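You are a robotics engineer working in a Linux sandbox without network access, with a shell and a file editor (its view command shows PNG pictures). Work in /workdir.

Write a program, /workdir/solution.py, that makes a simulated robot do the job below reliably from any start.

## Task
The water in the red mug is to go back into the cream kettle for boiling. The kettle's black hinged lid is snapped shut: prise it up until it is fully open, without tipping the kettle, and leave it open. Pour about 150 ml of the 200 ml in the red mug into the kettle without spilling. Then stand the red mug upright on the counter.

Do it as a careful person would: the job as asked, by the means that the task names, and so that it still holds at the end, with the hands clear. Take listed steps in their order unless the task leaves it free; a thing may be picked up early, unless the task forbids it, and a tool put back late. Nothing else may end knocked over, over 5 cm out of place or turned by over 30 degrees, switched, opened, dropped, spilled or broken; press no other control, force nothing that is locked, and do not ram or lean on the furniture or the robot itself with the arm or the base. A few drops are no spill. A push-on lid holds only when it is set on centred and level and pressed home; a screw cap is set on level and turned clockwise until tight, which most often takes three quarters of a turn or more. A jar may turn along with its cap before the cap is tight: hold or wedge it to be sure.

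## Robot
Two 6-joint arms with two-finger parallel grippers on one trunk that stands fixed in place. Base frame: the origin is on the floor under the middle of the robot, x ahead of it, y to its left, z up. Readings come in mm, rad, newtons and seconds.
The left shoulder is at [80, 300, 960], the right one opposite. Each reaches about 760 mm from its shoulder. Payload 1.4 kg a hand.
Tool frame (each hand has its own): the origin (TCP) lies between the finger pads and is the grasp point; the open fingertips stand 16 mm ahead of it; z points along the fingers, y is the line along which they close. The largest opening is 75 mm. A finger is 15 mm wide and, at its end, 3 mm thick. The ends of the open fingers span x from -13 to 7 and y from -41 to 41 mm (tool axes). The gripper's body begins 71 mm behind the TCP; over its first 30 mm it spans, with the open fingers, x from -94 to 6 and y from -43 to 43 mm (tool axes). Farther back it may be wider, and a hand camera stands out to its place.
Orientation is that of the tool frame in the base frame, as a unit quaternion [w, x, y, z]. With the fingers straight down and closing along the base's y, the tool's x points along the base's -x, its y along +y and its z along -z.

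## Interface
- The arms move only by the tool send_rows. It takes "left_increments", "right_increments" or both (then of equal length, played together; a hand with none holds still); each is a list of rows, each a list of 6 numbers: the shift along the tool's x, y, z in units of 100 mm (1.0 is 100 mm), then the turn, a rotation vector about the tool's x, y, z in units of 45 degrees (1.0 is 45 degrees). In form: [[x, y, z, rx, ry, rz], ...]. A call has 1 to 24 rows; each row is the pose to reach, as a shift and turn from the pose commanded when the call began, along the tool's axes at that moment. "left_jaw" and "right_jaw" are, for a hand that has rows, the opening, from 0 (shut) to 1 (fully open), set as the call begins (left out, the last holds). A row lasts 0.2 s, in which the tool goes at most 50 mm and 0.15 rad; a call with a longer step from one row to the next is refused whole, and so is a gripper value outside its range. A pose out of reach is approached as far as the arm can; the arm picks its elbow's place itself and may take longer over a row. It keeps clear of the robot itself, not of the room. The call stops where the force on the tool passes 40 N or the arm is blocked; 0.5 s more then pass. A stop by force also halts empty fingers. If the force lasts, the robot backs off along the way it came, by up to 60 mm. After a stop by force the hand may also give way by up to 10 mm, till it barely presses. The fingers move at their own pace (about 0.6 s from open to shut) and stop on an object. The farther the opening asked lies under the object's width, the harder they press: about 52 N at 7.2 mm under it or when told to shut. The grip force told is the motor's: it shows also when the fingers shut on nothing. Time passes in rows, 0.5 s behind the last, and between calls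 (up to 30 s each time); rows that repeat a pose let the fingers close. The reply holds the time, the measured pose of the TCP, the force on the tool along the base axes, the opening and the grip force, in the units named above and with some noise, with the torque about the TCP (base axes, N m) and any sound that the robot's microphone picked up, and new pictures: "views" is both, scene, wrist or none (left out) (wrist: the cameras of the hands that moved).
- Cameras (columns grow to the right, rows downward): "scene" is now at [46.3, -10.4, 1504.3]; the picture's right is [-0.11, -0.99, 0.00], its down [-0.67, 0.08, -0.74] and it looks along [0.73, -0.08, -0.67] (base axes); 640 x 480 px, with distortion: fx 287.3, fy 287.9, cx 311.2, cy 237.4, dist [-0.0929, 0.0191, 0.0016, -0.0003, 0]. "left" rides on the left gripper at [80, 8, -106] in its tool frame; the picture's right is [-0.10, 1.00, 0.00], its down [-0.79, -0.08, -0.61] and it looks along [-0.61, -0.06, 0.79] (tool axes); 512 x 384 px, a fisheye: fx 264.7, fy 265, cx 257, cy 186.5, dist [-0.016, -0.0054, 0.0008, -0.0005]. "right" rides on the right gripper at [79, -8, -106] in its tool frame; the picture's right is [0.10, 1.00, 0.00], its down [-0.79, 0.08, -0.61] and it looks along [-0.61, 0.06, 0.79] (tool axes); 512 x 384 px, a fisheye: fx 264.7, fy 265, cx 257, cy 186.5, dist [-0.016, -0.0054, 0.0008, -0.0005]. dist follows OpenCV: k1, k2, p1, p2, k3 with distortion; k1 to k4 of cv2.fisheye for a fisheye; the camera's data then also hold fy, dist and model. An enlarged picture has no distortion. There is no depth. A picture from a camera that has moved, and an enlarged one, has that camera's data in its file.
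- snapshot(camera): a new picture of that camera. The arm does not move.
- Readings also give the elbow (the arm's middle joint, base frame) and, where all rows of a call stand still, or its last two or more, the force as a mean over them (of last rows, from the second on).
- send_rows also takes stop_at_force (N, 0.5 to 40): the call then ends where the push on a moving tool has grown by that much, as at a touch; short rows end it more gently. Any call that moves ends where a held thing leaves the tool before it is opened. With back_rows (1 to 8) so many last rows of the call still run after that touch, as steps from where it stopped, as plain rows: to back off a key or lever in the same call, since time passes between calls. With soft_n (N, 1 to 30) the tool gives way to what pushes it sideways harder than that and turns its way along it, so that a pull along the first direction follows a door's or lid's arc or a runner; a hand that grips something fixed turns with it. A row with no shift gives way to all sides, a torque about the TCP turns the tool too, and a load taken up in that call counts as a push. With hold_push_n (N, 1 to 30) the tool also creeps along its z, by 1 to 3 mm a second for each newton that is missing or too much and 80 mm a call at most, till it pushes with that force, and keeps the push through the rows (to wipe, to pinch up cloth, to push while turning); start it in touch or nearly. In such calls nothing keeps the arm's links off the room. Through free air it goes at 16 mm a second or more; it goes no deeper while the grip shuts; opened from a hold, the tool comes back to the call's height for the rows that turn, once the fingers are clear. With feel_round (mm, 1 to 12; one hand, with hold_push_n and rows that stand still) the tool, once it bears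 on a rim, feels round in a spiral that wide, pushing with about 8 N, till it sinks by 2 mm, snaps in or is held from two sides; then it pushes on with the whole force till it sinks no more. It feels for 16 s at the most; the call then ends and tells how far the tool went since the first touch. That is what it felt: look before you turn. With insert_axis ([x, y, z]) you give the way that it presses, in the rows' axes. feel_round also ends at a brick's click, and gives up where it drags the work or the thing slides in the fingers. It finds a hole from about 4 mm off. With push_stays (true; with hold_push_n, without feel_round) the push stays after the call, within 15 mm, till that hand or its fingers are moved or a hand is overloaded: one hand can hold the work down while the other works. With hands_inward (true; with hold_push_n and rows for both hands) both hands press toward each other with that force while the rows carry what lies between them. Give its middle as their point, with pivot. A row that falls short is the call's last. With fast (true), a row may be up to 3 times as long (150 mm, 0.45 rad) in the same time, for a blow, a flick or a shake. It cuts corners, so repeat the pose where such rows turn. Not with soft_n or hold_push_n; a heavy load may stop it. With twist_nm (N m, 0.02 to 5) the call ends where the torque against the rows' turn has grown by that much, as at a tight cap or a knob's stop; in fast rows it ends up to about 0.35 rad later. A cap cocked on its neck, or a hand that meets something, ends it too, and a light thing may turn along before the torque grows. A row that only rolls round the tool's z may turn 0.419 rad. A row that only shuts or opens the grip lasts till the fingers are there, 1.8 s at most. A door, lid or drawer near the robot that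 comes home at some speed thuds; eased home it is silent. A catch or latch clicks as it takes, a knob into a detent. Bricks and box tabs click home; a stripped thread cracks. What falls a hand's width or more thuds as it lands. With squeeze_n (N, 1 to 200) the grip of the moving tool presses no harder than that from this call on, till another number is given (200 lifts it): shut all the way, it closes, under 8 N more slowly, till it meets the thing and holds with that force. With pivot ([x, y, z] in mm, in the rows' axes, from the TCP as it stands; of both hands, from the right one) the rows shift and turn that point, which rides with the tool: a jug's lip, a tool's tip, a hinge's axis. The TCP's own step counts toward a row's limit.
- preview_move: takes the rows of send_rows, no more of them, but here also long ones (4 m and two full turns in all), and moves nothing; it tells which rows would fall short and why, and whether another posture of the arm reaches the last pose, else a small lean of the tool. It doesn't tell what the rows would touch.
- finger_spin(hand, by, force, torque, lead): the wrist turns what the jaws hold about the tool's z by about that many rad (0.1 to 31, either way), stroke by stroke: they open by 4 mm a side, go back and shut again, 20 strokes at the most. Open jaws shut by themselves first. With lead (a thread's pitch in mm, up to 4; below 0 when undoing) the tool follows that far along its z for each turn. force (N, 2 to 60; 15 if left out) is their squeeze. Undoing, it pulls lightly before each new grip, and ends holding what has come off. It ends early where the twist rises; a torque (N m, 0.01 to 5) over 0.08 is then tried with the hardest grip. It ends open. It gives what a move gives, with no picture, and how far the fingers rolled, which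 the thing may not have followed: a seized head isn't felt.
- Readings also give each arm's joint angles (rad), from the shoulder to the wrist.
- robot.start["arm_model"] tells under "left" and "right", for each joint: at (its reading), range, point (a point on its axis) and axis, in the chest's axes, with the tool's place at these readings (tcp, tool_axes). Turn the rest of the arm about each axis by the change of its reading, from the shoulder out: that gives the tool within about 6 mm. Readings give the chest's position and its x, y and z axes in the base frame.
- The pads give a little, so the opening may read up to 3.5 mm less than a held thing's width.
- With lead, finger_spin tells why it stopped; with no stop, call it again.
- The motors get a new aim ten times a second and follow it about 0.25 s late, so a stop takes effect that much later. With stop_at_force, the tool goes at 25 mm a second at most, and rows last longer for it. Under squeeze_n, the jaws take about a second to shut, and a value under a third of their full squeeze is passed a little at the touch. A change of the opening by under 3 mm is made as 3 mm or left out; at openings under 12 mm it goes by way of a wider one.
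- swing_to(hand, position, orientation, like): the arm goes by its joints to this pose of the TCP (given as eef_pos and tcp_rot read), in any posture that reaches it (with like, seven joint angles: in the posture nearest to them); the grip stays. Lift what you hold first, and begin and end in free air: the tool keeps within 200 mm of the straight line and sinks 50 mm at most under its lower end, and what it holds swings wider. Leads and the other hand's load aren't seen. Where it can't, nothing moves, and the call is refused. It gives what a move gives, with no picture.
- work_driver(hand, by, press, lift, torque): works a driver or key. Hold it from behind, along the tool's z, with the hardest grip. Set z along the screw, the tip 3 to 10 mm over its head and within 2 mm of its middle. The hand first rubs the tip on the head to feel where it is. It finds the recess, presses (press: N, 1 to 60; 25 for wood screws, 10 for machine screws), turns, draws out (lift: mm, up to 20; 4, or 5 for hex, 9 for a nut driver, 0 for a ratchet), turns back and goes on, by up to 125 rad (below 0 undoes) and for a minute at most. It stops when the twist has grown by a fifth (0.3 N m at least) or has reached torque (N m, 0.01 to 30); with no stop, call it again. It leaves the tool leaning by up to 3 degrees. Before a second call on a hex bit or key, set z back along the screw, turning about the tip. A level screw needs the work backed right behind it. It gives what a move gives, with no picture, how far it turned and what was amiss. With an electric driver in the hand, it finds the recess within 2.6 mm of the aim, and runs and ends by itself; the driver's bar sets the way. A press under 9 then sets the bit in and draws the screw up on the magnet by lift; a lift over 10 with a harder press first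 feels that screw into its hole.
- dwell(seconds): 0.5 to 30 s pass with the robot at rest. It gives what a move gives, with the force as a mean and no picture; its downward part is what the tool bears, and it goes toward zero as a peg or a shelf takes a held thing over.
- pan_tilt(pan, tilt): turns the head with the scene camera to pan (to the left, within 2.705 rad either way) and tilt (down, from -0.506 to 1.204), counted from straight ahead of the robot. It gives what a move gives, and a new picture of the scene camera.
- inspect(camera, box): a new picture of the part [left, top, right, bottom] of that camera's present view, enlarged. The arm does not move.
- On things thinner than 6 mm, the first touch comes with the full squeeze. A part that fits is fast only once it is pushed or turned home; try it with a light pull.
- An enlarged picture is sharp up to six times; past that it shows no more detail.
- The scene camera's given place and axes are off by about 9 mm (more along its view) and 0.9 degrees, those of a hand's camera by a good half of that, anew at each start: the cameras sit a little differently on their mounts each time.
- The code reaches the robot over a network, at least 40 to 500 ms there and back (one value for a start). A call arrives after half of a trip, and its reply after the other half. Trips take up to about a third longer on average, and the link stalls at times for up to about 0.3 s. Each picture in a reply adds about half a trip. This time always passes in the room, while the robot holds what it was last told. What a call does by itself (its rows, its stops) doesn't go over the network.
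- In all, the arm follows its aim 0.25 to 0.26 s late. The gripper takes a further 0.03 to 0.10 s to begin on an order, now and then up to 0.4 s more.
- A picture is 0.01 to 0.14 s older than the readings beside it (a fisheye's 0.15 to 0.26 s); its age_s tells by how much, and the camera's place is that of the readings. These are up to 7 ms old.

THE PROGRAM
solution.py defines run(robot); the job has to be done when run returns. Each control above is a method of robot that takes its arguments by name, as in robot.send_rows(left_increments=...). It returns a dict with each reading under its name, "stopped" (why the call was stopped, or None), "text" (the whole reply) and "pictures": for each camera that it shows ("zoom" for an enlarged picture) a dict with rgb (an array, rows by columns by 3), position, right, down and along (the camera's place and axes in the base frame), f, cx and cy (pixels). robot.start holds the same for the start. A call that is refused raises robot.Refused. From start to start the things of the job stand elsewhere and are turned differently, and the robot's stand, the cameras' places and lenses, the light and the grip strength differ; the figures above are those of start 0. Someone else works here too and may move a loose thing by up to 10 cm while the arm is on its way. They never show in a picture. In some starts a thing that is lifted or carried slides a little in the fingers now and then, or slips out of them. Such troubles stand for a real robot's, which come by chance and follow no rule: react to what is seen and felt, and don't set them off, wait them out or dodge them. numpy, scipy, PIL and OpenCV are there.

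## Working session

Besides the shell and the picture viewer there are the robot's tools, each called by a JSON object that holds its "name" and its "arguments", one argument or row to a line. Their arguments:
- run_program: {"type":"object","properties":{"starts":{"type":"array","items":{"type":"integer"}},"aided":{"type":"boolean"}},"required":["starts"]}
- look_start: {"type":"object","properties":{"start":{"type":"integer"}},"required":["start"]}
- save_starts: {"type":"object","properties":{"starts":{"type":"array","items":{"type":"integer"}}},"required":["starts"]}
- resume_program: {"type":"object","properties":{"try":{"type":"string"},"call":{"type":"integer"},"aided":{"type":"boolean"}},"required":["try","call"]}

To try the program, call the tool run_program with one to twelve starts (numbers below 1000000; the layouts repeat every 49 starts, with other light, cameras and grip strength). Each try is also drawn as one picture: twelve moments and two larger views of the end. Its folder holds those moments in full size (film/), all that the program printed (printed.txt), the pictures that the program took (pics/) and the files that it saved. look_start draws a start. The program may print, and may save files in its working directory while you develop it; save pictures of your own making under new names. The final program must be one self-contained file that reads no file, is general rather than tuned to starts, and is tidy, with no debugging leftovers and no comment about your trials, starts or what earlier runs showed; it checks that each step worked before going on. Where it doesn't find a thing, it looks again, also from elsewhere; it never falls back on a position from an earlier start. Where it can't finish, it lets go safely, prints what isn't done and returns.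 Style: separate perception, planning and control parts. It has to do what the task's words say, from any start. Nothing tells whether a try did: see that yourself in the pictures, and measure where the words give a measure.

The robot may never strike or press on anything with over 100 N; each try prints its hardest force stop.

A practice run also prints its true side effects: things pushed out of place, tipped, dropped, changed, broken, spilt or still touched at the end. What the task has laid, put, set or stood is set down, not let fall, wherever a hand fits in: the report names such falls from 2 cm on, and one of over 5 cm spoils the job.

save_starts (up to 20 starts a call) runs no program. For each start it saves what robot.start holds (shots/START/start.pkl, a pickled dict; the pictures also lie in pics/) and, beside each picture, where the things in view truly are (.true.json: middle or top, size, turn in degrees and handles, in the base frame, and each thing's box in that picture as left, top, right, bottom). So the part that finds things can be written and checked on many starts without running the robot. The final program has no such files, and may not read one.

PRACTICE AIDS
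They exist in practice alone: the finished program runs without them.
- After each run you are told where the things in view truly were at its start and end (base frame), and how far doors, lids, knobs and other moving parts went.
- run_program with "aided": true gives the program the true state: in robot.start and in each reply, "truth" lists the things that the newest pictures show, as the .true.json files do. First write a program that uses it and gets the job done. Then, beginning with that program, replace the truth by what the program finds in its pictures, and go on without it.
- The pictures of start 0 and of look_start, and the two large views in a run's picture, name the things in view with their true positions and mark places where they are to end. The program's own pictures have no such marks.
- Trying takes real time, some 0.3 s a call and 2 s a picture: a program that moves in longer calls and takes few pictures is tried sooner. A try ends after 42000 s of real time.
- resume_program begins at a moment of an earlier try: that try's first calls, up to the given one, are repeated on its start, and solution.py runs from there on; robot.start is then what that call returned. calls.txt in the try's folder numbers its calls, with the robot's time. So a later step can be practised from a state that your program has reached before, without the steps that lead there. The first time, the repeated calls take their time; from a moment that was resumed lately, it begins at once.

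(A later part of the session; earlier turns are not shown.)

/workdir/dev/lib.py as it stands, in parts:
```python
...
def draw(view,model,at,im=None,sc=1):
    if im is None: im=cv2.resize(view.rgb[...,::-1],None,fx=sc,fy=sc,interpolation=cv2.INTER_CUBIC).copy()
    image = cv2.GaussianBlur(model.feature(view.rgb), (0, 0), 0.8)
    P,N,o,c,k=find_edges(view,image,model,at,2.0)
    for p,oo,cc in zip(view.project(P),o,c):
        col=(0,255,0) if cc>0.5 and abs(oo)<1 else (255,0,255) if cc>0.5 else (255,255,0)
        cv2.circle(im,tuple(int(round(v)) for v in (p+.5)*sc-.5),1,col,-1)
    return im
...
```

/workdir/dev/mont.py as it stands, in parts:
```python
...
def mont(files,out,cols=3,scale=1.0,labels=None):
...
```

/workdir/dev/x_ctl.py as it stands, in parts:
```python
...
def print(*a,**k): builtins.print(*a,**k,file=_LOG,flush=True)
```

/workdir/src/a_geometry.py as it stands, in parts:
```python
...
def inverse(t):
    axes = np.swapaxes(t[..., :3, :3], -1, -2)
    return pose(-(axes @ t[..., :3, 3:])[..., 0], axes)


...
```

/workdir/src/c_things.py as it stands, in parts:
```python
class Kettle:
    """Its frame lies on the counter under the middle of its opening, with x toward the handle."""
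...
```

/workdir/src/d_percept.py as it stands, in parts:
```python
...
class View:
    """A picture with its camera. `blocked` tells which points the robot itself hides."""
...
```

```bash
cd /workdir; cat src/c_things.py src/d_percept.py src/e_plan.py
```

```text
class Kettle:
    """Its frame lies on the counter under the middle of its opening, with x toward the handle."""
    HEIGHT, FOOT_RADIUS, RIM_RADIUS, BAND = 196.0, 79.0, 59.5, 16.5
    RING_R, RING_Z = 58.6, 195.7
    LID_R, LID_Z, LID_RISE = 58.5, 198.6, 10.0
    HEAD_R, HEAD_Z, HEAD_HALF, NECK_R = 12.5, 223.0, 6.0, 5.0
    LID_CUT = -43.0
    BASE_R, BASE_Z = 77.6, 1.0
    HINGE = np.array([58.0, 0.0, 199.0])
    KNOB = np.array([-16.0, 0.0, 222.0])
    FULLY_OPEN = 82 * DEG
    HANDLE = np.array([(62, 176.5), (80, 178.5), (96, 179.5), (107.5, 176), (116, 169), (121.5, 156), (123.7, 115),
                       (126, 75), (124.5, 60), (116, 48.5), (103.5, 42), (79, 36.5)])
    HANDLE_RADIUS, HANDLE_WIDE = 11.2, 11.2
    SPOUT = np.array([(-46, 34), (-60, 20), (-72, 10), (-77, 0)], float)
    SWITCH = np.array([(32, -71, 22), (53, -115, 24)], float)
    MIDDLE = np.array([0.0, 0.0, 150.0])
    CONTRAST = {"dark": 0.5, "faint": 0.12}

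    def __init__(self, lid=0.0):
        self.lid = lid

    @staticmethod
    def feature(rgb):
        return np.log(rgb.astype(np.float32).mean(-1) + 25)

    @classmethod
    def lid_pose(cls, angle):
        return turn_about(cls.HINGE, np.multiply.outer(angle, Y))

    def body_distance(self, points):
        return cone_distance(points, self.HEIGHT, self.FOOT_RADIUS + 1, self.RIM_RADIUS)

    def handle_distance(self, points):
        return polyline_distance(points, np.insert(self.HANDLE[[0, 2, 4, 5, 7, 9, 11]], 1, 0, axis=1)) - self.HANDLE_RADIUS

    def knob_distance(self, points):
        return segment_distance(points, self.KNOB - 10 * Z, self.KNOB - 3 * Z) - 12

    def lid_distance(self, points, knob=True):
        points = carry(inverse(self.lid_pose(self.lid)), points)
        radius = norm(points[..., :2])
        top = 209 - 6 * np.minimum(radius / 56, 1) ** 2
        disc = corner_distance(np.maximum(radius - 56, self.LID_CUT - points[..., 0]),
                               np.maximum(points[..., 2] - top, 196 - points[..., 2]))
        if not knob:
            return disc
        return np.minimum(disc, self.knob_distance(points))

    def lid_outline(self, eye):
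        """The dome and the knob against what lies behind them, in the frame of the shut lid."""
        lines = Outline(eye)
        dome = self.LID_Z * Z
        lines.spheroid(dome, self.LID_R, self.LID_RISE, 72, "dark")
        lines.keep(lambda p: (p[:, 2] > self.LID_Z + 0.2) & (p[:, 0] > self.LID_CUT + 3))
        first = len(lines.result()[0])
        head = np.array([self.KNOB[0], 0, self.HEAD_Z])
        lines.spheroid(head, self.HEAD_R, self.HEAD_HALF, 28, "dark")
        lines.keep(lambda p: norm(p[:, :2] - head[:2]) + 3 * (p[:, 2] - head[2] + self.HEAD_HALF) > 12)
        lines.tube(np.linspace(head - 13 * Z, head - 8 * Z, 3), self.NECK_R, "dark")
        points, normals, kinds = lines.result()
        behind = points - 130 * unit(eye - points)
        seen = np.r_[~hidden(eye, behind[:first], self.knob_distance, 260, 1.0),
                     ~hidden(eye, behind[first:], lambda p: Kettle().lid_distance(p, False), 260, 1.5)]
        return points[seen], normals[seen], kinds[seen]

    def outline(self, eye):
        lines = Outline(eye)
        heights = np.linspace(25, 175, 16)
        lines.flanks(heights, np.interp(heights, [self.BAND, self.HEIGHT], [self.FOOT_RADIUS, self.RIM_RADIUS]), "faint", -1)
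        lines.parts = [part for part in lines.parts if abs(bearing(part[0][0])) < 135 * DEG]
        near = lines.arc_facing_eye(65 * DEG, 22)
        lines.ring(self.FOOT_RADIUS, self.BAND, near, "dark", (0, 1))
        lines.ring(self.BASE_R, self.BASE_Z, near, "dark", (0, -1))
        lines.tube(strip_y(self.HANDLE, 7)[1:-1], self.HANDLE_RADIUS, "dark", self.HANDLE_WIDE)
        if self.lid == 0:
            lines.ring(self.RING_R, self.RING_Z, lines.arc_facing_eye(np.arccos(self.RING_R / max(norm(eye[:2]), 70)), 28), "dark", (0, -1))
            lines.keep(lambda p: (p[:, 0] > self.LID_CUT + 3) & (p[:, 0] < 55))
            lines.parts.append(self.lid_outline(eye))
        points, normals, kinds = lines.result()
        seen = ~hidden(eye, points, self.body_distance, 220, -2.5)
        seen &= ~hidden(eye, points, self.handle_distance, 220, -3.5)
        return points[seen], normals[seen], kinds[seen]


class Mug:
    """Its frame lies in the middle of its foot, with x toward the handle."""
    HEIGHT, RADIUS, BORE, FLOOR = 95.0, 39.5, 35.0, 6.0
    LOW_RADIUS = 38.2
    FOOT_R, FOOT_Z, FOOT_TUBE = 33.0, 5.0, 5.0
    LIP_R, LIP_Z = 38.1, 95.0
    FAR_R, FAR_Z = 39.5, 95.2
    HANDLE = np.array([(43.4, 78.3), (51, 81), (58, 80.4), (64.3, 75.8), (69.5, 69), (72.3, 61), (72, 52.5),
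                       (69.3, 44.2), (65, 36.6), (60, 29.3), (53.6, 22.6), (45.8, 18.4)])
    HANDLE_RADIUS, HANDLE_WIDE = 4.2, 7.2
    MIDDLE = np.array([0.0, 0.0, 60.0])
    CONTRAST = {"dark": 0.07, "faint": 0.03}

    @staticmethod
    def feature(rgb):
        """Low where the picture is red."""
        rgb = rgb.astype(np.float32)
        return (np.maximum(rgb[..., 1], rgb[..., 2]) - rgb[..., 0]) / (rgb.sum(-1) + 30)

    def body_distance(self, points):
        return cone_distance(points, self.HEIGHT, self.RADIUS, self.RADIUS)

    def handle_distance(self, points):
        return polyline_distance(points, np.insert(self.HANDLE[[0, 2, 4, 6, 9, 11]], 1, 0, axis=1)) - self.HANDLE_WIDE

    def outline(self, eye):
        lines = Outline(eye)
        heights = np.linspace(12, 88, 16)
        lines.flanks(heights, np.interp(heights, [12, 88], [self.LOW_RADIUS, self.RADIUS]), "dark")
        if norm(eye[:2]) > 1.3 * self.RADIUS:
            half = 0.9 * np.arccos(self.RADIUS / norm(eye[:2]))
            near, far = lines.arc_facing_eye(half, 24), lines.arc_facing_eye(np.pi - 1.2 * half, 26, np.pi)
            if eye[2] > 5:
                lines.ring(self.FOOT_R, self.FOOT_Z, near, "dark", (0, -1), self.FOOT_TUBE)
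            else:
                lines.ring(self.FOOT_R, self.FOOT_Z, far, "dark", (0, -1), self.FOOT_TUBE)
            lines.ring(self.LIP_R, self.LIP_Z, near, "dark", (0, 1))
        else:
            far = lines.arc_facing_eye(np.pi, 48)
        if eye[2] > self.HEIGHT:
            lines.ring(self.FAR_R, self.FAR_Z, far, "faint", (1, 0))
        body = len(lines.result()[0])
        lines.tube(strip_y(self.HANDLE, 4)[1:-1], self.HANDLE_RADIUS, "dark", self.HANDLE_WIDE)
        points, normals, kinds = lines.result()
        # Red on red shows no edge: drop what has the handle or the body before or behind it.
        behind = points - 130 * unit(eye - points)
        seen = np.r_[~hidden(eye, behind[:body], self.handle_distance, 260, 0.5),
                     ~hidden(eye, behind[body:], self.body_distance, 260, 1.5)]
        return points[seen], normals[seen], kinds[seen]


# ======================================================================================
# Perception
# ======================================================================================

class View:
    """A picture with its camera. `blocked` tells which points the robot itself hides."""

    def __init__(self, picture, moved=np.eye(4), blocked=None):
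        self.rgb, self.blocked = picture["rgb"], blocked
        self.pose = moved @ pose(picture["position"], np.array([picture[k] for k in ("right", "down", "along")]).T)
        self.eye = place_of(self.pose)
        self.focal = np.array([picture["f"], picture.get("fy", picture["f"])])
        self.centre = np.array([picture["cx"], picture["cy"]])
        self.lens = np.array(picture.get("dist", np.zeros(5)), float)
        self.fisheye = picture.get("model") == "fisheye"
        self.size = np.array(self.rgb.shape[1::-1])

    def project(self, points):
        c = (np.asarray(points, float) - self.eye) @ self.pose[:3, :3]
        k = self.lens
        if self.fisheye:
            radius = norm(c[..., :2]) + 1e-9
            angle = np.arctan2(radius, c[..., 2])
            a2 = np.minimum(angle, 1.5) ** 2
            flat = c[..., :2] * (angle * (1 + a2 * (k[0] + a2 * (k[1] + a2 * (k[2] + a2 * k[3])))) / radius)[..., None]
        else:
            x, y = (c[..., i] / np.maximum(c[..., 2], 1) for i in (0, 1))
            r2 = np.minimum(x * x + y * y, 3)
            gain = 1 + r2 * (k[0] + r2 * (k[1] + r2 * k[4]))
            flat = np.stack([x * gain + 2 * k[2] * x * y + k[3] * (r2 + 2 * x * x),
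                             y * gain + k[2] * (r2 + 2 * y * y) + 2 * k[3] * x * y], -1)
        return flat * self.focal + self.centre

    def shows(self, points, border=2):
        pixels = self.project(points)
        inside = ((pixels >= border) & (pixels <= self.size - 1 - border)).all(-1)
        return inside & (norm(pixels - self.centre) < 1.05 * self.focal[0]) if self.fisheye else inside

    def sample(self, image, points):
        pixels = self.project(points).astype(np.float32)
        rows = pixels.reshape(-1, pixels.shape[-2], 2)
        values = cv2.remap(image, rows[..., 0], rows[..., 1], cv2.INTER_LINEAR, borderMode=cv2.BORDER_REPLICATE)
        return values.reshape(pixels.shape[:-1] + image.shape[2:])

    def grain(self, point):
        """The size of a pixel at a point."""
        return norm(point - self.eye) / self.focal[0]

    def box_round(self, point, half):
        """The box for an enlarged picture that shows `half` above and below a point."""
        size = np.minimum(half / self.grain(point) * np.array([4 / 3, 1]), self.size / 2 - 1)
        middle = np.clip(self.project(point), size, self.size - size)
        return [int(round(v)) for v in np.r_[middle - size, middle + size]]


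def find_edges(view, image, model, at, reach):
    """Searches across each edge of the model's outline for the picture's edge.

    Gives the points, their normals, how far along these the edge lies, and how clear it is (0 to 1).
    """
    points, normals, kinds = model.outline(carry(inverse(at), view.eye))
    points, normals = carry(at, points), normals @ at[:3, :3].T
    seen = view.shows(points + reach * normals) & view.shows(points - reach * normals)
    if view.blocked is not None:
        seen &= ~view.blocked(view.eye, points)
    points, normals, kinds = points[seen], normals[seen], kinds[seen]
    if not len(points):
        return points, normals, np.zeros(0), np.zeros(0), kinds
    step = max(reach / 12, 0.5 * view.grain(points.mean(0)))
    count = int(np.ceil(reach / step))
    offsets = np.arange(-count - 3, count + 4) * step
    profile = view.sample(image, points[:, None] + offsets[:, None] * normals[:, None])
    rise = (profile[:, 4:] + profile[:, 3:-1] - profile[:, 1:-3] - profile[:, :-4]) / 2
    offsets = offsets[2:-2]
    contrast = np.array([model.CONTRAST[kind] for kind in kinds])[:, None]
    merit = np.tanh(rise / contrast / 2) * (1 - 0.5 * (offsets / reach) ** 2)
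    best, rows = merit[:, 1:-1].argmax(1) + 1, np.arange(len(points))
    before, peak, after = (rise[rows, best + k] for k in (-1, 0, 1))
    shift = np.clip(0.5 * (after - before) / np.maximum(2 * peak - before - after, 1e-6), -1, 1)
    return points, normals, offsets[best] + shift * step, np.clip(peak / contrast[:, 0], 0, 1), kinds


def fit(view, model, guess, slack, reaches=(10, 6, 4, 2.5, 2, 1.5), start=None):
    """The pose at which a model's outline lies on the picture's edges, and the share of it that does.

    `slack` is how far the pose may be expected to lie from the guess: three shifts and three turns.
    """
    image = cv2.GaussianBlur(model.feature(view.rgb), (0, 0), 0.8)
    at, stiffness = guess if start is None else start, 1 / np.square(slack)
    for reach in reaches:
        points, normals, offsets, clear, kinds = find_edges(view, image, model, at, reach)
        if len(points) < 12:
            return at, 0.0
        middle = carry(at, model.MIDDLE)
        strayed = np.r_[middle - carry(guess, model.MIDDLE), rotation_vector(at @ inverse(guess))]
        rows = np.c_[normals, np.cross(points - middle, normals)]
        move, scale = np.zeros(6), reach
        for _ in range(6):
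            weights = clear ** 2 / (1 + ((offsets - rows @ move) / scale) ** 2) ** 2 / (0.3 + 0.2 * reach) ** 2
            move = np.linalg.solve(rows.T @ (weights[:, None] * rows) + np.diag(stiffness),
                                   rows.T @ (weights * offsets) - stiffness * strayed)
            scale = max(0.6 * scale, 0.35 * reach)
        at = pose(move[:3]) @ turn_about(middle, move[3:]) @ at
    tolerance = max(1.0, 1.5 * view.grain(middle))
    return at, float(np.mean(clear * (np.abs(offsets - rows @ move) < tolerance)))


# ======================================================================================
# Planning
# ======================================================================================

COUNTER = 900.0


def finger_balls(opening):
    """Balls (x, y, z, radius) that fill the fingers, in the tool frame."""
    one = np.array([(3, 2, 13, 3), (-5, 2, 13, 3), (3, 2.5, 2, 3), (-14, 2.5, 4, 3), (2, 4, -10, 4), (-25, 4, -8, 4),
                    (-12, 4, -9, 4), (0, 7, -25, 7), (-38, 7, -24, 7), (-19, 7, -25, 7),
                    (-4, 12, -45, 12), (-30, 12, -45, 12), (-56, 12, -46, 12)], float) + (0, opening / 2, 0, 0)
    return np.r_[one, one * (1, -1, 1, 1)]


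def body_balls(opening):
    """Balls that fill the gripper's body, its motor and its camera."""
    reach = max(45.0, opening / 2 + 31) - 15
    plate = [(x, y, -78, 19) for x in (-10, -44, -79) for y in (-reach, 0, reach)]
    rest = [(-44, 0, -115, 32), (-44, 0, -145, 32), (-80, 0, -108, 17),
            (5, 0, -122, 13), (30, 0, -121, 14), (55, 0, -120, 16), (88, 0, -118, 27)]
    return np.array(plate + rest, float)


def arm_balls(side, q):
    """Middles and radii of balls that fill the arm's links."""
    tool, joints = forward(side, q)
    shoulder, elbow, knuckle, wrist = np.moveaxis(joints, -2, 0)
    back = unit(np.cross(wrist - knuckle, heading(q[..., 0] + np.pi / 2)))
    middles = [wrist, wrist + 55 * back, knuckle, knuckle + 45 * back]
    middles += [elbow + share * (knuckle - elbow) for share in (0, 0.2, 0.4, 0.6, 0.8)]
    middles += [shoulder + share * (elbow - shoulder) for share in (0.2, 0.45, 0.7)]
    return np.stack(middles, -2), np.array([38, 44, 44, 38, 58, 52, 45, 42, 42, 48, 48, 50], float)


def joint_margin(side, tool):
    """The joint angles for tool poses, and how far they stay from any limit (degrees; reach in 2 mm)."""
    q, spare = solve_joints(side, tool)
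    return q, np.minimum(np.minimum(q - JOINT_LOW, JOINT_HIGH - q).min(-1) / DEG, spare / 2)
```

```bash
cd /workdir; cat dev/x_ctl.py dev/e1.py dev/lib.py dev/mk.sh dev/layouts.py
```

```text
import pickle
np.set_printoptions(precision=1,suppress=True,linewidth=200)
def reading_pose(rep,side):
    w,x,y,z=rep[side+'_tcp_rot']; return pose(rep[side+'_eef_pos'],Rotation.from_quat([x,y,z,w]).as_matrix())
def delta(a,b,pt=(0,0,0)): return np.r_[carry(a,np.array(pt,float))-carry(b,np.array(pt,float)),rotation_vector(a@inverse(b))/DEG]
class Bot:
    def __init__(s,robot):
        s.r=robot; s.rep=robot.start; s.log=[]; s.T={}
        s.cmd={h:s.pose(h) for h in SIDE}; s.off={h:np.eye(4) for h in SIDE}; s.take(robot.start)
    def take(s,rep):
        if 'left_eef_pos' in rep: s.rep=rep
        for t in rep.get('truth',[])[::-1]:
            if t['name']=='mug' and 'mug' in s.T and t['centre'][0]>600 and t['yaw'] in (38,136) and t['tilt']==0: continue
            s.T[t['name']]=t
        return rep
    def pose(s,h): return reading_pose(s.rep,h)
    def true(s,h): return s.pose(h)@s.off[h]
    def K(s): return upright(np.r_[s.T['kettle']['centre'][:2],900.]-28.5*heading(s.T['kettle']['yaw']*DEG),s.T['kettle']['yaw']*DEG)
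    def M(s):
        a=s.T['mug']['yaw']*DEG; return upright(np.r_[s.T['mug']['centre'][:2],900.]-19*heading(a),a)
    def follow(s,h,poses,jaw=None,**kw):
        for i in range(0,len(poses),24):
            part=np.array(poses[i:i+24]); rel=inverse(s.cmd[h])@part
            a={h+'_increments':np.c_[place_of(rel)/100,rotation_vector(rel)/(np.pi/4)].tolist()}
            if jaw is not None: a[h+'_jaw']=jaw
            s.take(s.r.send_rows(**a,**kw)); s.cmd[h]=part[-1]
            extra=[l for l in s.rep['text'].split('\n') if not l.startswith(('left_','right_','clock','chest','head','left joints','right joints'))]
            if extra: print('   TEXT',extra)
            if s.rep['stopped']:
                print('STOPPED',s.rep['stopped']); s.cmd[h]=s.pose(h); return False
        return True
    def line(s,h,T,step=40,turn=0.13,**kw):
        T=T@inverse(s.off[h]); d,a=gap(s.cmd[h],T); n=int(max(d/step,a/turn))+1
        return s.follow(h,blend(s.cmd[h],T,np.arange(1,n+1)/n),**kw)
    def settle(s,h,T,n=2):
        T=T@inverse(s.off[h])
        for _ in range(n):
            d,a=gap(T,s.pose(h))
            if d<1.5: break
            s.follow(h,[T@inverse(s.pose(h))@s.cmd[h]])
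    def jaw(s,h,v,n=4,**kw): return s.follow(h,[s.cmd[h]]*n,jaw=v,**kw)
    def joints(s,h,T,**kw):
        T=T@inverse(s.off[h]); q0=solve_joints(h,s.cmd[h])[0]; q1,m=solve_joints(h,T)
        print('q',q1/DEG,m)
        n=2
        while True:
            P=forward(h,q0+(q1-q0)*np.linspace(0,1,n+1)[:,None])[0]; d,a=gap(P[:-1],P[1:])
            if d.max()<45 and a.max()<0.14: break
            n+=1
        return s.follow(h,P[1:],**kw)
    def park(s):
        for h in SIDE:
            p=place_of(s.cmd[h])
            if p[2]<950: s.line(h,pose([min(p[0]-30,300),p[1],p[2]+20],s.cmd[h][:3,:3]))
            s.joints(h,forward(h,[SIDE[h]*0.9,-0.1,1.75,1.3,0,0])[0])
    def look(s,h,model,W,slack=(15,15,15,.06,.06,.06),reaches=(25,15,10,6,4,2.5,2,1.5),apply=True):
        pic=s.take(s.r.snapshot(camera=h))['pictures'][h]; T=s.true(h); w=s.rep[h+'_width']
        v=View(pic,T@inverse(s.pose(h)),lambda eye,P: hidden(carry(inverse(T),eye),carry(inverse(T),P),lambda p:gripper_distance(p,w),400,3))
        F,sc=fit(v,model,W,slack,reaches)
        off=inverse(s.pose(h))@W@inverse(F)@T
        if apply: s.off[h]=off
        s.log.append(dict(pic=pic,read=s.pose(h),W=W,off=off,width=w,side=h,model=type(model).__name__,q=joints_from_reading(h,s.rep[h+'_joint angles'])))
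        print('look',h,round(sc,2),'off(tool)',delta(off,np.eye(4)),'base',delta(s.pose(h)@off,s.pose(h)))
    def say(s,h,tag=''):
        print(tag,h,'t',s.rep['clock'],'p-cmd',delta(s.pose(h),s.cmd[h]),'F',s.rep[h+'_force'],'M',s.rep[h+'_moment'],'w',s.rep[h+'_width'],s.rep[h+'_grasp_force'])
    def scene(s,P,half):
        v=View(s.scn); return s.take(s.r.inspect(camera='scene',box=v.box_round(np.array(P,float),half)))['pictures']['zoom']
    def save(s): pickle.dump(s.log,open('log.pkl','wb'))
def clear_kettle(K,lid,T,q,side,opening,fingers=True,knob=False):
    k=Kettle(lid); Ki=inverse(K)
    B=body_balls(opening); A,ra=arm_balls(side,q)
    P=carry(Ki,np.concatenate([carry(T,B[:,:3]),A],-2)); r=np.r_[B[:,3],ra]
    f=lambda P,kn: np.minimum.reduce([k.body_distance(P),k.handle_distance(P),k.lid_distance(P,kn),segment_distance(P,[-50,0,180],[-68,0,184])-13,P[...,2]])
    c=(f(P,True)-r).min(-1)
    F=finger_balls(opening); cf=(f(carry(Ki,carry(T,F[:,:3])),knob)-F[:,3]).min(-1)
    return c,cf
def knob_grasp(K,side,angles=(0,10,20,30,45,60,70,82)):
    az,pit=[a.ravel() for a in np.meshgrid(np.arange(0,360,10)*DEG,np.arange(20,75,5)*DEG,indexing='ij')]
    along=heading(az)*np.cos(pit)[:,None]-np.sin(pit)[:,None]*Z
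    G=tool_pose(Kettle.KNOB,along,heading(az+np.pi/2))@pose((0,0,-6))
    q,sc=joint_margin(side,K@G@pose((0,0,-70))); sc=sc+3
    for a in angles:
        T=K@Kettle.lid_pose(a*DEG)@G; q,m=joint_margin(side,T); c,cf=clear_kettle(K,a*DEG,T,q,side,25)
        sc=np.minimum.reduce([sc,m,c,cf*10+5])
    i=np.argmax(sc); print('grasp',az[i]/DEG,pit[i]/DEG,sc[i]); return G[i]
import builtins
_LOG=open('trace.txt','w') if __name__!='lib' else None
def print(*a,**k): builtins.print(*a,**k,file=_LOG,flush=True)
def run(robot):
    b=Bot(robot); h='left'; b.park()
    b.scn=b.take(robot.pan_tilt(pan=0.0,tilt=0.85))['pictures']['scene']
    K=b.K(); G=K@knob_grasp(K,h)
    b.joints(h,pose([0,0,20])@G@pose([0,0,-110]))
    for back in (70,35):
        b.line(h,G@pose([0,0,-back])); b.settle(h,G@pose([0,0,-back])); b.look(h,Kettle(),K)
    b.line(h,G,step=10); b.settle(h,G)
    b.jaw(h,0,n=5); b.say(h); b.scene(carry(K,Kettle.MIDDLE),170)
    C=b.cmd[h]; a=0
    def st(): k=b.T['kettle']; print('    lid',b.T['kettle lid']['now'],k['centre'],k['tilt'],k['foot_top_z'],k['yaw'])
    while a<30:
        a+=2
        b.follow(h,[K@Kettle.lid_pose(a*DEG)@inverse(K)@C]); b.say(h,a); st()
        if b.T['kettle']['tilt']>6 or b.T['kettle lid']['now']>4: break
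    if b.T['kettle lid']['now']>4:
        b.follow(h,[K@Kettle.lid_pose(x*DEG)@inverse(K)@C for x in np.arange(a+4,74,4)]); b.say(h); st()
        for a in (76,80,84,88):
            b.follow(h,[K@Kettle.lid_pose(a*DEG)@inverse(K)@C]); b.say(h,a); st()
    b.jaw(h,0.6,n=5); st(); b.line(h,b.cmd[h]@b.off[h]@pose([-8,0,-70]),step=15); b.take(robot.dwell(seconds=2)); st()
    b.joints(h,forward(h,[0.5,-0.3,1.6,0.8,0,0])[0])
    b.log.append(dict(open=b.scene(carry(K,Kettle.MIDDLE),200),T=b.T)); st()
    b.save()
import glob,pickle,time,json,sys,os
for _f in sorted(glob.glob('/workdir/src/[a-z]_*.py')): exec(compile(open(_f).read(),_f,'exec'))
from mont import mont
np.set_printoptions(precision=2,suppress=True,linewidth=200)
def truth_poses(T):
    T={t['name']:t for t in T[::-1]}
    K=upright(np.r_[T['kettle lid']['centre'][:2],900.],T['kettle']['yaw']*DEG)
    a=T['mug']['yaw']*DEG
    return K,upright(np.r_[T['mug']['centre'][:2],900.]-19*heading(a),a)
def draw(view,model,at,im=None,sc=1):
    if im is None: im=cv2.resize(view.rgb[...,::-1],None,fx=sc,fy=sc,interpolation=cv2.INTER_CUBIC).copy()
    image = cv2.GaussianBlur(model.feature(view.rgb), (0, 0), 0.8)
    P,N,o,c,k=find_edges(view,image,model,at,2.0)
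    for p,oo,cc in zip(view.project(P),o,c):
        col=(0,255,0) if cc>0.5 and abs(oo)<1 else (255,0,255) if cc>0.5 else (255,255,0)
        cv2.circle(im,tuple(int(round(v)) for v in (p+.5)*sc-.5),1,col,-1)
    return im
def delta(a,b,pt=(0,0,0)): return np.r_[carry(a,np.array(pt,float))-carry(b,np.array(pt,float)),rotation_vector(a@inverse(b))/DEG]
#!/bin/bash
cat /workdir/src/[a-e]_*.py /workdir/dev/x_ctl.py /workdir/dev/$1 > /workdir/solution.py
from lib import *
LAY=[truth_poses(json.load(open(f'/workdir/shots/{s}/pics/000_scene.true.json'))['things']) for s in range(49)]
def clear_kettle(K,lid,T,q,side,opening,fingers=True,knob=False):
    k=Kettle(lid); Ki=inverse(K)
    B=body_balls(opening); A,ra=arm_balls(side,q)
    P=carry(Ki,np.concatenate([carry(T,B[:,:3]),A],-2)); r=np.r_[B[:,3],ra]
    f=lambda P,kn: np.minimum.reduce([k.body_distance(P),k.handle_distance(P),k.lid_distance(P,kn),segment_distance(P,[-50,0,180],[-68,0,184])-13,P[...,2]])
    c=(f(P,True)-r).min(-1)
    F=finger_balls(opening); cf=(f(carry(Ki,carry(T,F[:,:3])),knob)-F[:,3]).min(-1)
    return c,cf
```

View /workdir/start0/pics/000_scene.png

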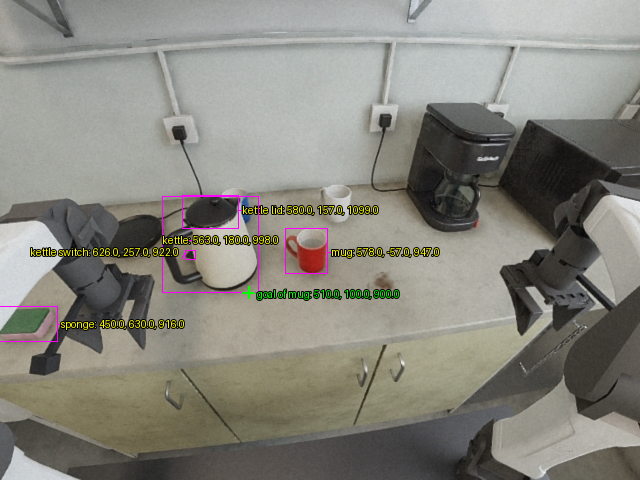

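```bash
cd /workdir; ls runs/012_start6 runs/012_start6/*/; cat runs/012_start6/trace.txt | head -30; cat dev/mont.py; cat shots/0/pics/000_scene.true.json | head -80 | tr -d ' \n'
```

```text
runs/012_start6:
calls.txt
film
film.png
log.pkl
pics
printed.txt
solution.py
trace.txt

runs/012_start6/film/:
00_0s.png
01_6s.png
02_7s.png
03_7s.png
04_12s.png
05_18s.png
06_24s.png
07_29s.png
08_35s.png
09_35s.png
10_41s.png
11_42s.png

runs/012_start6/pics/:
000_left.json
000_left.png
000_right.json
000_right.png
000_scene.json
000_scene.png
006_scene.json
006_scene.png
011_left.json
011_left.png
014_left.json
014_left.png
020_zoom.json
020_zoom.png
044_zoom.json
044_zoom.png
q [ 51.6  -5.7 100.3  74.5  -0.    0. ] 140.16049872529965
q [-51.6  -5.7 100.3  74.5   0.   -0. ] 140.16049872529965
grasp 70.0 20.0 28.21855500586895
q [  0.5 -26.7 104.5  33.1 -16.4   6.1] 153.43634313004702
look left 0.77 off(tool) [32.1  2.4  0.2  1.   4.  -4. ] base [ -9.7   5.4 -30.3  -2.8   5.    0.4]
look left 0.66 off(tool) [31.5  4.3  2.3  1.5  4.3 -3.3] base [ -4.3   8.1 -30.5  -2.1   5.2  -0.3]
 left t 19.9 p-cmd [-2.   0.3  2.8 -0.  -0.5 -0.3] F [-1.9, 0.9, -0.8] M [-0.04, -0.01, -0.02] w 0.0 38.4
2 left t 21.0 p-cmd [-1.7  0.9  0.6 -0.3 -0.5 -0.1] F [-6.3, 0.9, -5.5] M [-0.07, -0.09, -0.01] w 0.0 37.8
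    lid -0.0 [499.0, 184.0, 998.0] 0 [900.0, 1096.0] -87.0
4 left t 21.9 p-cmd [-2.3  0.9 -0.1 -0.5 -0.3 -0.2] F [-3.6, 1.9, -3.5] M [-0.06, -0.06, -0.04] w 0.0 38.1
    lid -0.0 [499.0, 184.0, 998.0] 0 [900.0, 1096.0] -87.0
6 left t 22.7 p-cmd [-1.6  1.  -0.6 -0.3 -0.3 -0.4] F [-2.8, 2.7, -3.2] M [-0.06, -0.07, -0.08] w 0.0 37.9
    lid -0.0 [499.0, 184.0, 998.0] 0 [900.0, 1096.0] -87.0
8 left t 23.5 p-cmd [-1.   0.3 -0.  -0.5 -0.  -0.2] F [-2.9, 1.2, -3.7] M [-0.06, -0.05, -0.07] w 0.0 38.2
    lid -0.0 [499.0, 184.0, 998.0] 0 [900.0, 1096.0] -87.0
10 left t 24.4 p-cmd [-1.5  0.8  0.1 -0.3  0.1 -0.2] F [-5.5, 1.6, -5.6] M [-0.1, -0.11, -0.04] w 0.0 37.4
    lid -0.0 [499.0, 184.0, 998.0] 0 [900.0, 1096.0] -87.0
12 left t 25.2 p-cmd [-1.8 -0.2  0.  -0.7 -0.4 -0.4] F [-3.3, 1.4, -4.3] M [-0.05, -0.07, -0.07] w 0.0 37.8
    lid -0.0 [499.0, 184.0, 998.0] 0 [900.0, 1096.0] -87.0
14 left t 26.1 p-cmd [-1.4  0.5  0.3 -0.6 -0.3 -0.1] F [-4.6, 1.8, -4.9] M [-0.05, -0.06, -0.09] w 0.0 38.1
    lid -0.0 [499.0, 184.0, 998.0] 0 [900.0, 1096.0] -87.0
16 left t 26.9 p-cmd [-0.8  0.  -0.4 -0.4 -0.4 -0.3] F [-4.8, 2.0, -5.1] M [-0.14, -0.07, -0.04] w 0.0 37.7
    lid -0.0 [499.0, 184.0, 998.0] 0 [900.0, 1096.0] -87.0
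18 left t 27.7 p-cmd [-1.  -0.7 -0.1 -0.4 -0.1 -0.3] F [-6.9, 3.1, -5.0] M [-0.08, -0.1, -0.07] w 0.0 37.8
    lid -0.0 [499.0, 184.0, 998.0] 0 [900.0, 1096.0] -87.0
20 left t 28.6 p-cmd [ 0.   0.5  0.6 -0.3 -0.2 -0.2] F [-1.4, 1.0, -1.2] M [-0.05, -0.07, -0.02] w 0.0 37.9
    lid -0.0 [499.0, 184.0, 998.0] 0 [900.0, 1096.0] -87.0
22 left t 29.4 p-cmd [-0.3  0.5 -0.1 -0.6 -0.2 -0.3] F [-4.1, 2.8, -5.6] M [-0.12, -0.06, -0.05] w 0.0 37.7
    lid -0.0 [499.0, 184.0, 998.0] 0 [900.0, 1096.0] -87.0
24 left t 30.3 p-cmd [-0.4  1.3 -0.1 -0.3 -0.2 -0. ] F [-6.2, 3.2, -7.5] M [-0.04, -0.1, -0.09] w 0.0 37.6
import sys,cv2,numpy as np
def mont(files,out,cols=3,scale=1.0,labels=None):
    ims=[]
    for i,f in enumerate(files):
        im=cv2.imread(f) if isinstance(f,str) else f.copy()
        im=cv2.resize(im,None,fx=scale,fy=scale,interpolation=cv2.INTER_AREA if scale<1 else cv2.INTER_CUBIC)
        lab=labels[i] if labels else (f[-28:] if isinstance(f,str) else str(i))
        cv2.putText(im,str(lab),(4,16),0,0.5,(0,255,255),1)
        ims.append(im)
    H=max(i.shape[0] for i in ims);W=max(i.shape[1] for i in ims)
    rows=(len(ims)+cols-1)//cols
    M=np.zeros((rows*H,cols*W,3),np.uint8)
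    for i,im in enumerate(ims):
        M[i//cols*H:i//cols*H+im.shape[0],i%cols*W:i%cols*W+im.shape[1]]=im
    cv2.imwrite(out,M)
if __name__=='__main__':
    mont(sys.argv[4:],sys.argv[1],int(sys.argv[2]),float(sys.argv[3]))
{"time_s":0.0,"things":[{"name":"kettlelid","centre":[580.0,157.0,1099.0],"handles":[[590.0,145.0,1122.0]],"moves":"turns","axis":[-0.8,-0.6,0.0],"pivot":[545.0,204.0,1099.0],"now":-0.0,"shut_open":[0.0,82.0],"box":[182,195,238,228]},{"name":"mug","centre":[578.0,-57.0,947.0],"size":[116.0,78.0,95.0],"yaw":64.0,"tilt":0,"foot_top_z":[900.0,995.0],"handles":[[601.0,-9.0,955.0]],"box":[285,228,327,273]},{"name":"kettle","centre":[563.0,180.0,998.0],"size":[219.0,156.0,196.0],"yaw":127.0,"tilt":0,"foot_top_z":[900.0,1096.0],"handles":[[507.0,255.0,1013.0]],"box":[162,196,258,292]},{"name":"teacounter","top":[510.0,100.0,900.0],"size":[1200.0,300.0],"yaw":-90.0},{"name":"kettleswitch","centre":[626.0,257.0,922.0],"handles":[[628.0,262.0,926.0]],"moves":"turns","axis":[-0.92,0.4,0.0],"pivot":[611.0,221.0,922.0],"now":-0.0,"shut_open":[0.0,14.0],"box":[185,250,195,259]},{"name":"sponge","centre":[450.0,630.0,916.0],"corners":[[417.0,587.0,929.0],[477.0,583.0,903.0],[483.0,673.0,903.0],[423.0,677.0,903.0]],"top_z":932.0,"box":[-2,306,57,341]},{"name":"coffeemachineswitch","centre":[645.0,-608.0,923.0],"handles":[[642.0,-609.0,915.0]],"moves":"turns","axis":[0.55,-0.83,0.0],"pivot":[646.0,-607.0,923.0],"now":-7.0,"shut_open":[-7.0,7.0]}]}
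```

```bash
cd /workdir; cat > dev/t6.py <<'E'
from lib import *
ims=[];labs=[]
for s in (6,29,45):
    L=pickle.load(open(f'runs/012_start{s}/log.pkl','rb'))
    for e in L[:2]:
        T=e['read']@e['off']
        v=View(e['pic'],T@inverse(e['read']))
        ims.append(draw(v,Kettle(),e['W'],sc=1)); labs.append(s)
    ims.append(cv2.resize(cv2.imread(sorted(glob.glob(f'runs/012_start{s}/pics/*zoom.png'))[0]),(512,384))); labs.append('zoom')
mont(ims,'out/a.png',3,1,labs)
E
cd dev; python3 -c "
import os;os.chdir('/workdir');import sys;sys.path.insert(0,'dev');exec(open('dev/t6.py').read())"
```

```text
(no output)
```

View /workdir/out/a.png

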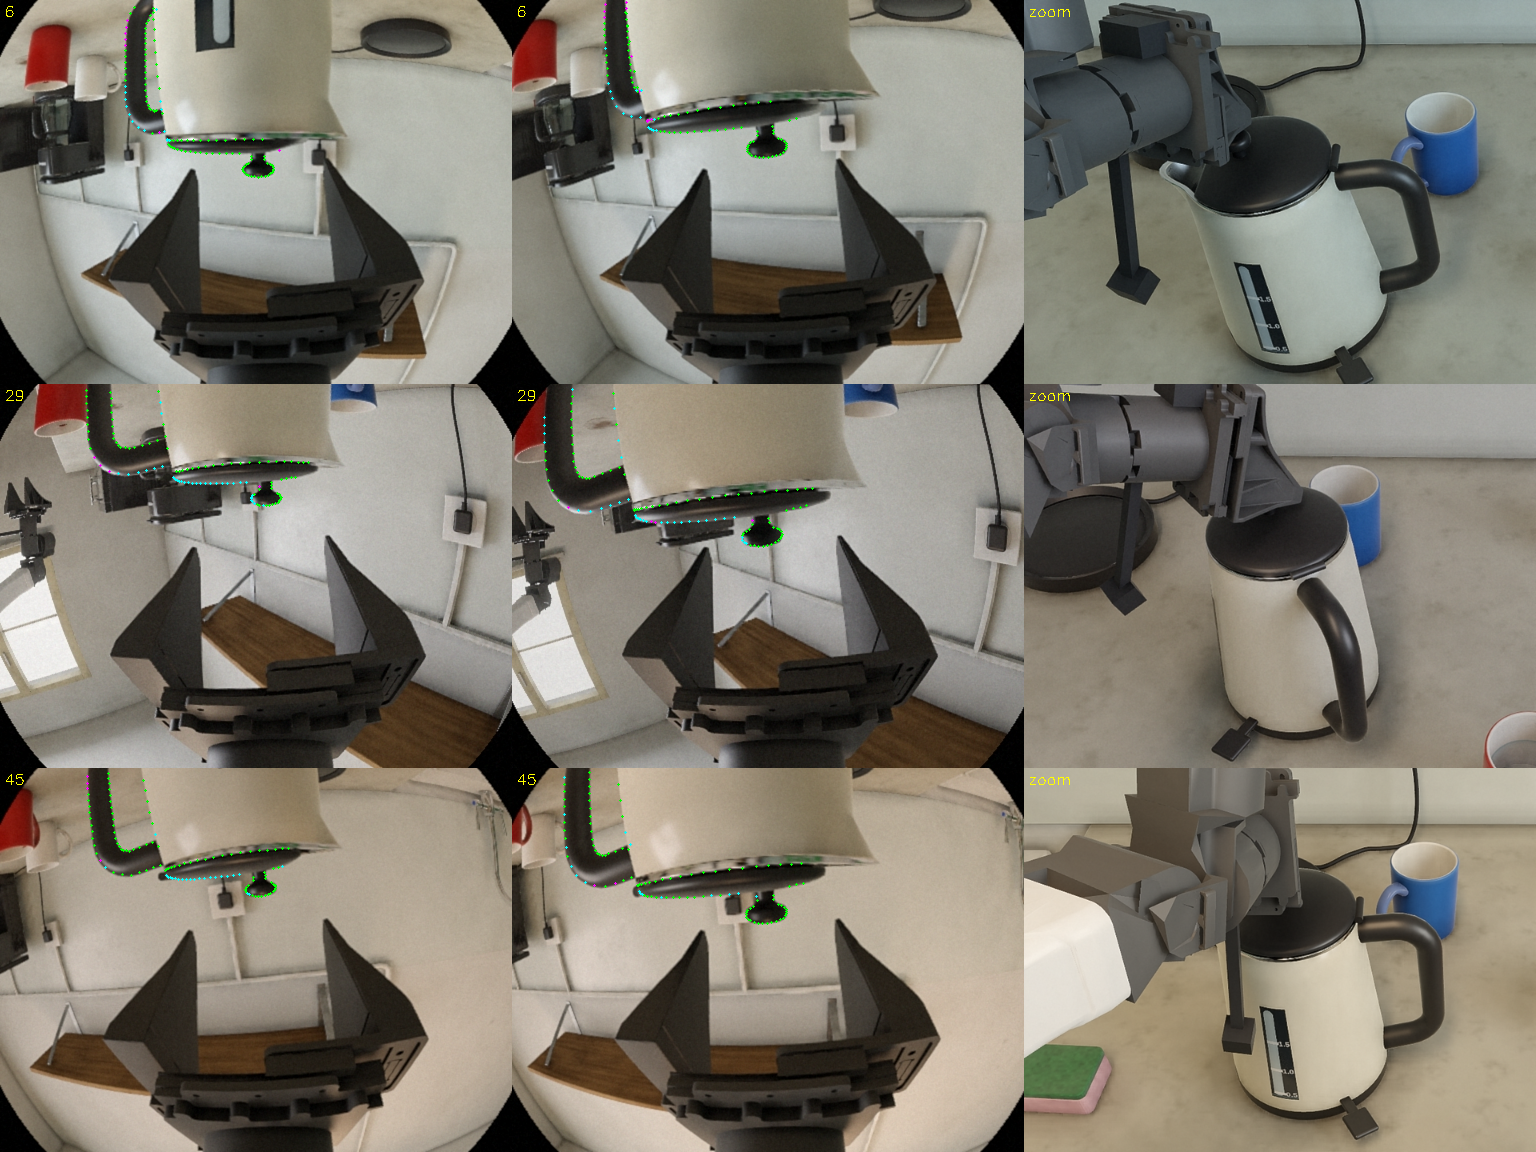

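```bash
cd /workdir; cat > dev/r <<'E'
#!/bin/bash
cd /workdir; PYTHONPATH=/workdir/dev exec python3 dev/$1.py "${@:2}"
E
chmod +x dev/r; cat > dev/t6.py <<'E'
from lib import *
L=pickle.load(open(f'runs/012_start45/log.pkl','rb')); e=L[0]
print({k:(v if k!='rgb' else v.shape) for k,v in e['pic'].items()})
im=e['pic']['rgb'][140:384,60:460,::-1]
im=(255*(im/255.)**0.55).astype(np.uint8)
cv2.imwrite('out/a.png',cv2.resize(im,None,fx=3.5,fy=3.5,interpolation=cv2.INTER_CUBIC))
E
dev/r t6
```

```text
Traceback (most recent call last):
  File "/workdir/dev/t6.py", line 1, in <module>
    from lib import *
  File "/workdir/dev/lib.py", line 2, in <module>
    for _f in sorted(glob.glob('/workdir/src/[a-z]_*.py')): exec(compile(open(_f).read(),_f,'exec'))
                                                            ~~~~^^^^^^^^^^^^^^^^^^^^^^^^^^^^^^^^^^^^
  File "/workdir/src/a_geometry.py", line 6, in <module>
    import cv2
ModuleNotFoundError: No module named 'cv2'
```

View /workdir/out/a.png

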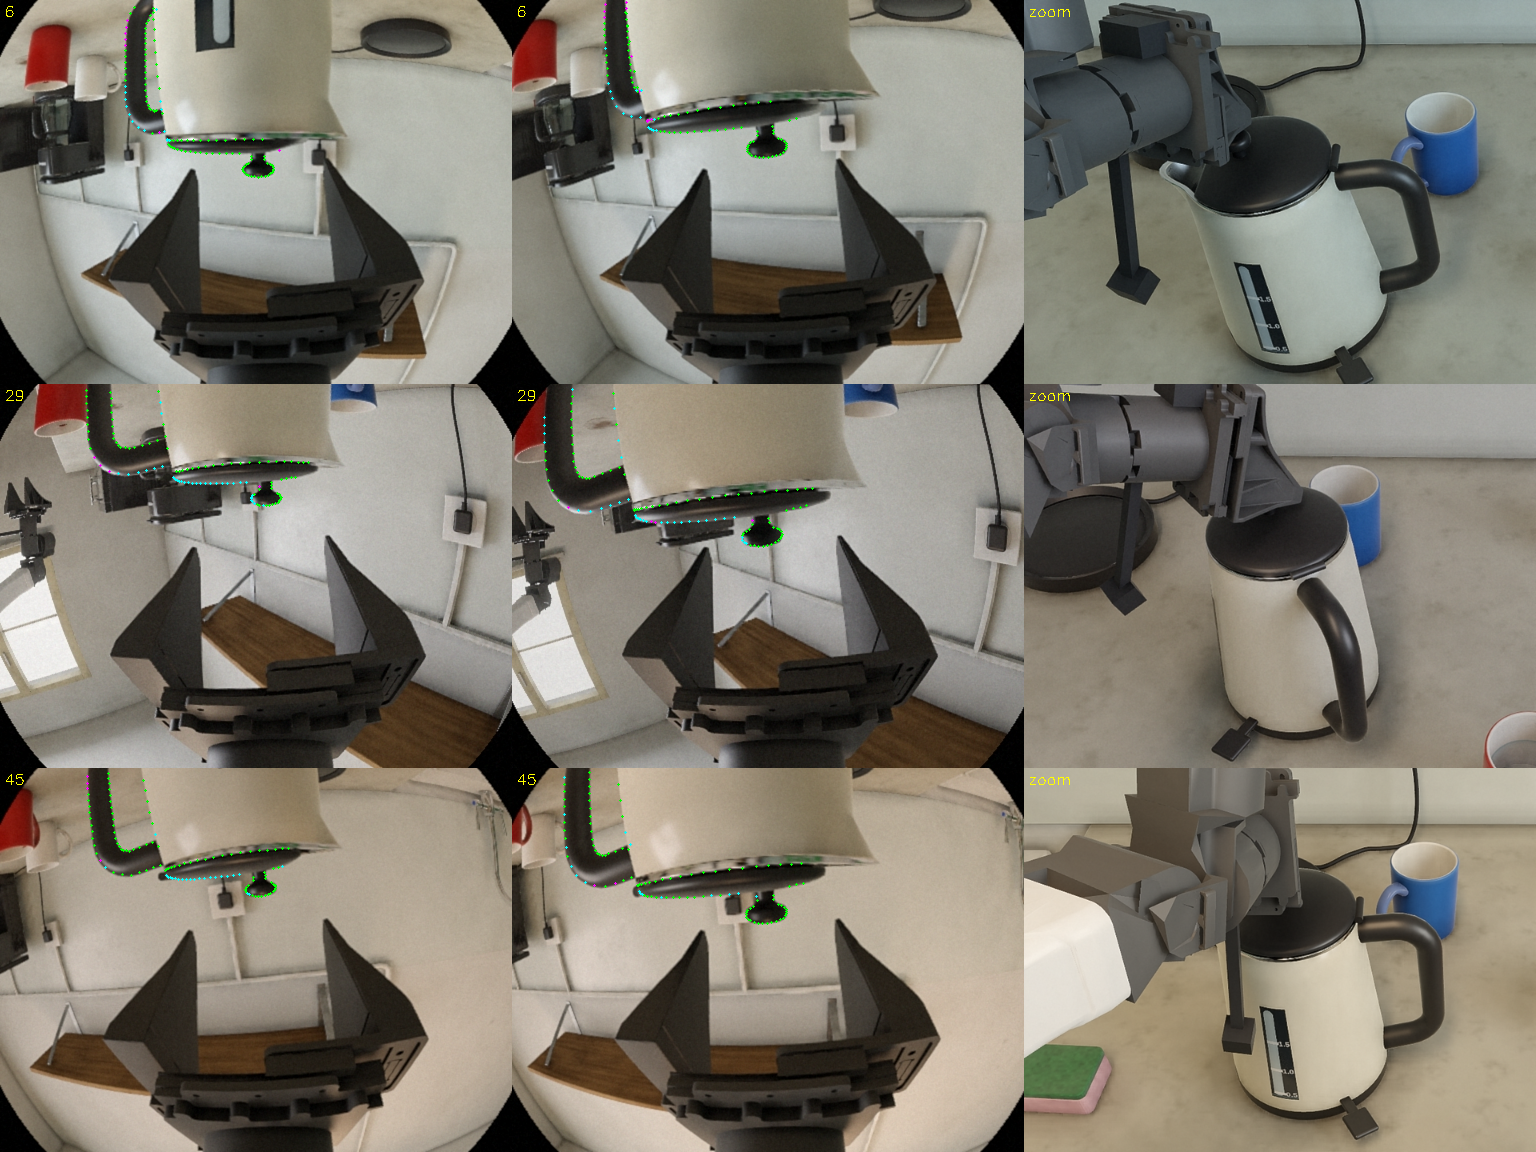

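```bash
cd /workdir; sed -i 's#PYTHONPATH=/workdir/dev ##' dev/r; dev/r t6
```

```text
{'position': array([ 337.3,  139.7, 1108.9]), 'right': array([0.02, 1.  , 0.09]), 'down': array([-0.3 , -0.08,  0.95]), 'along': array([ 0.95, -0.04,  0.3 ]), 'f': 264.7, 'cx': 257.0, 'cy': 186.5, 'fy': 265.0, 'dist': array([-0.02, -0.01,  0.  , -0.  ]), 'model': 'fisheye', 'age_s': 0.236, 'rgb': (384, 512, 3)}
```

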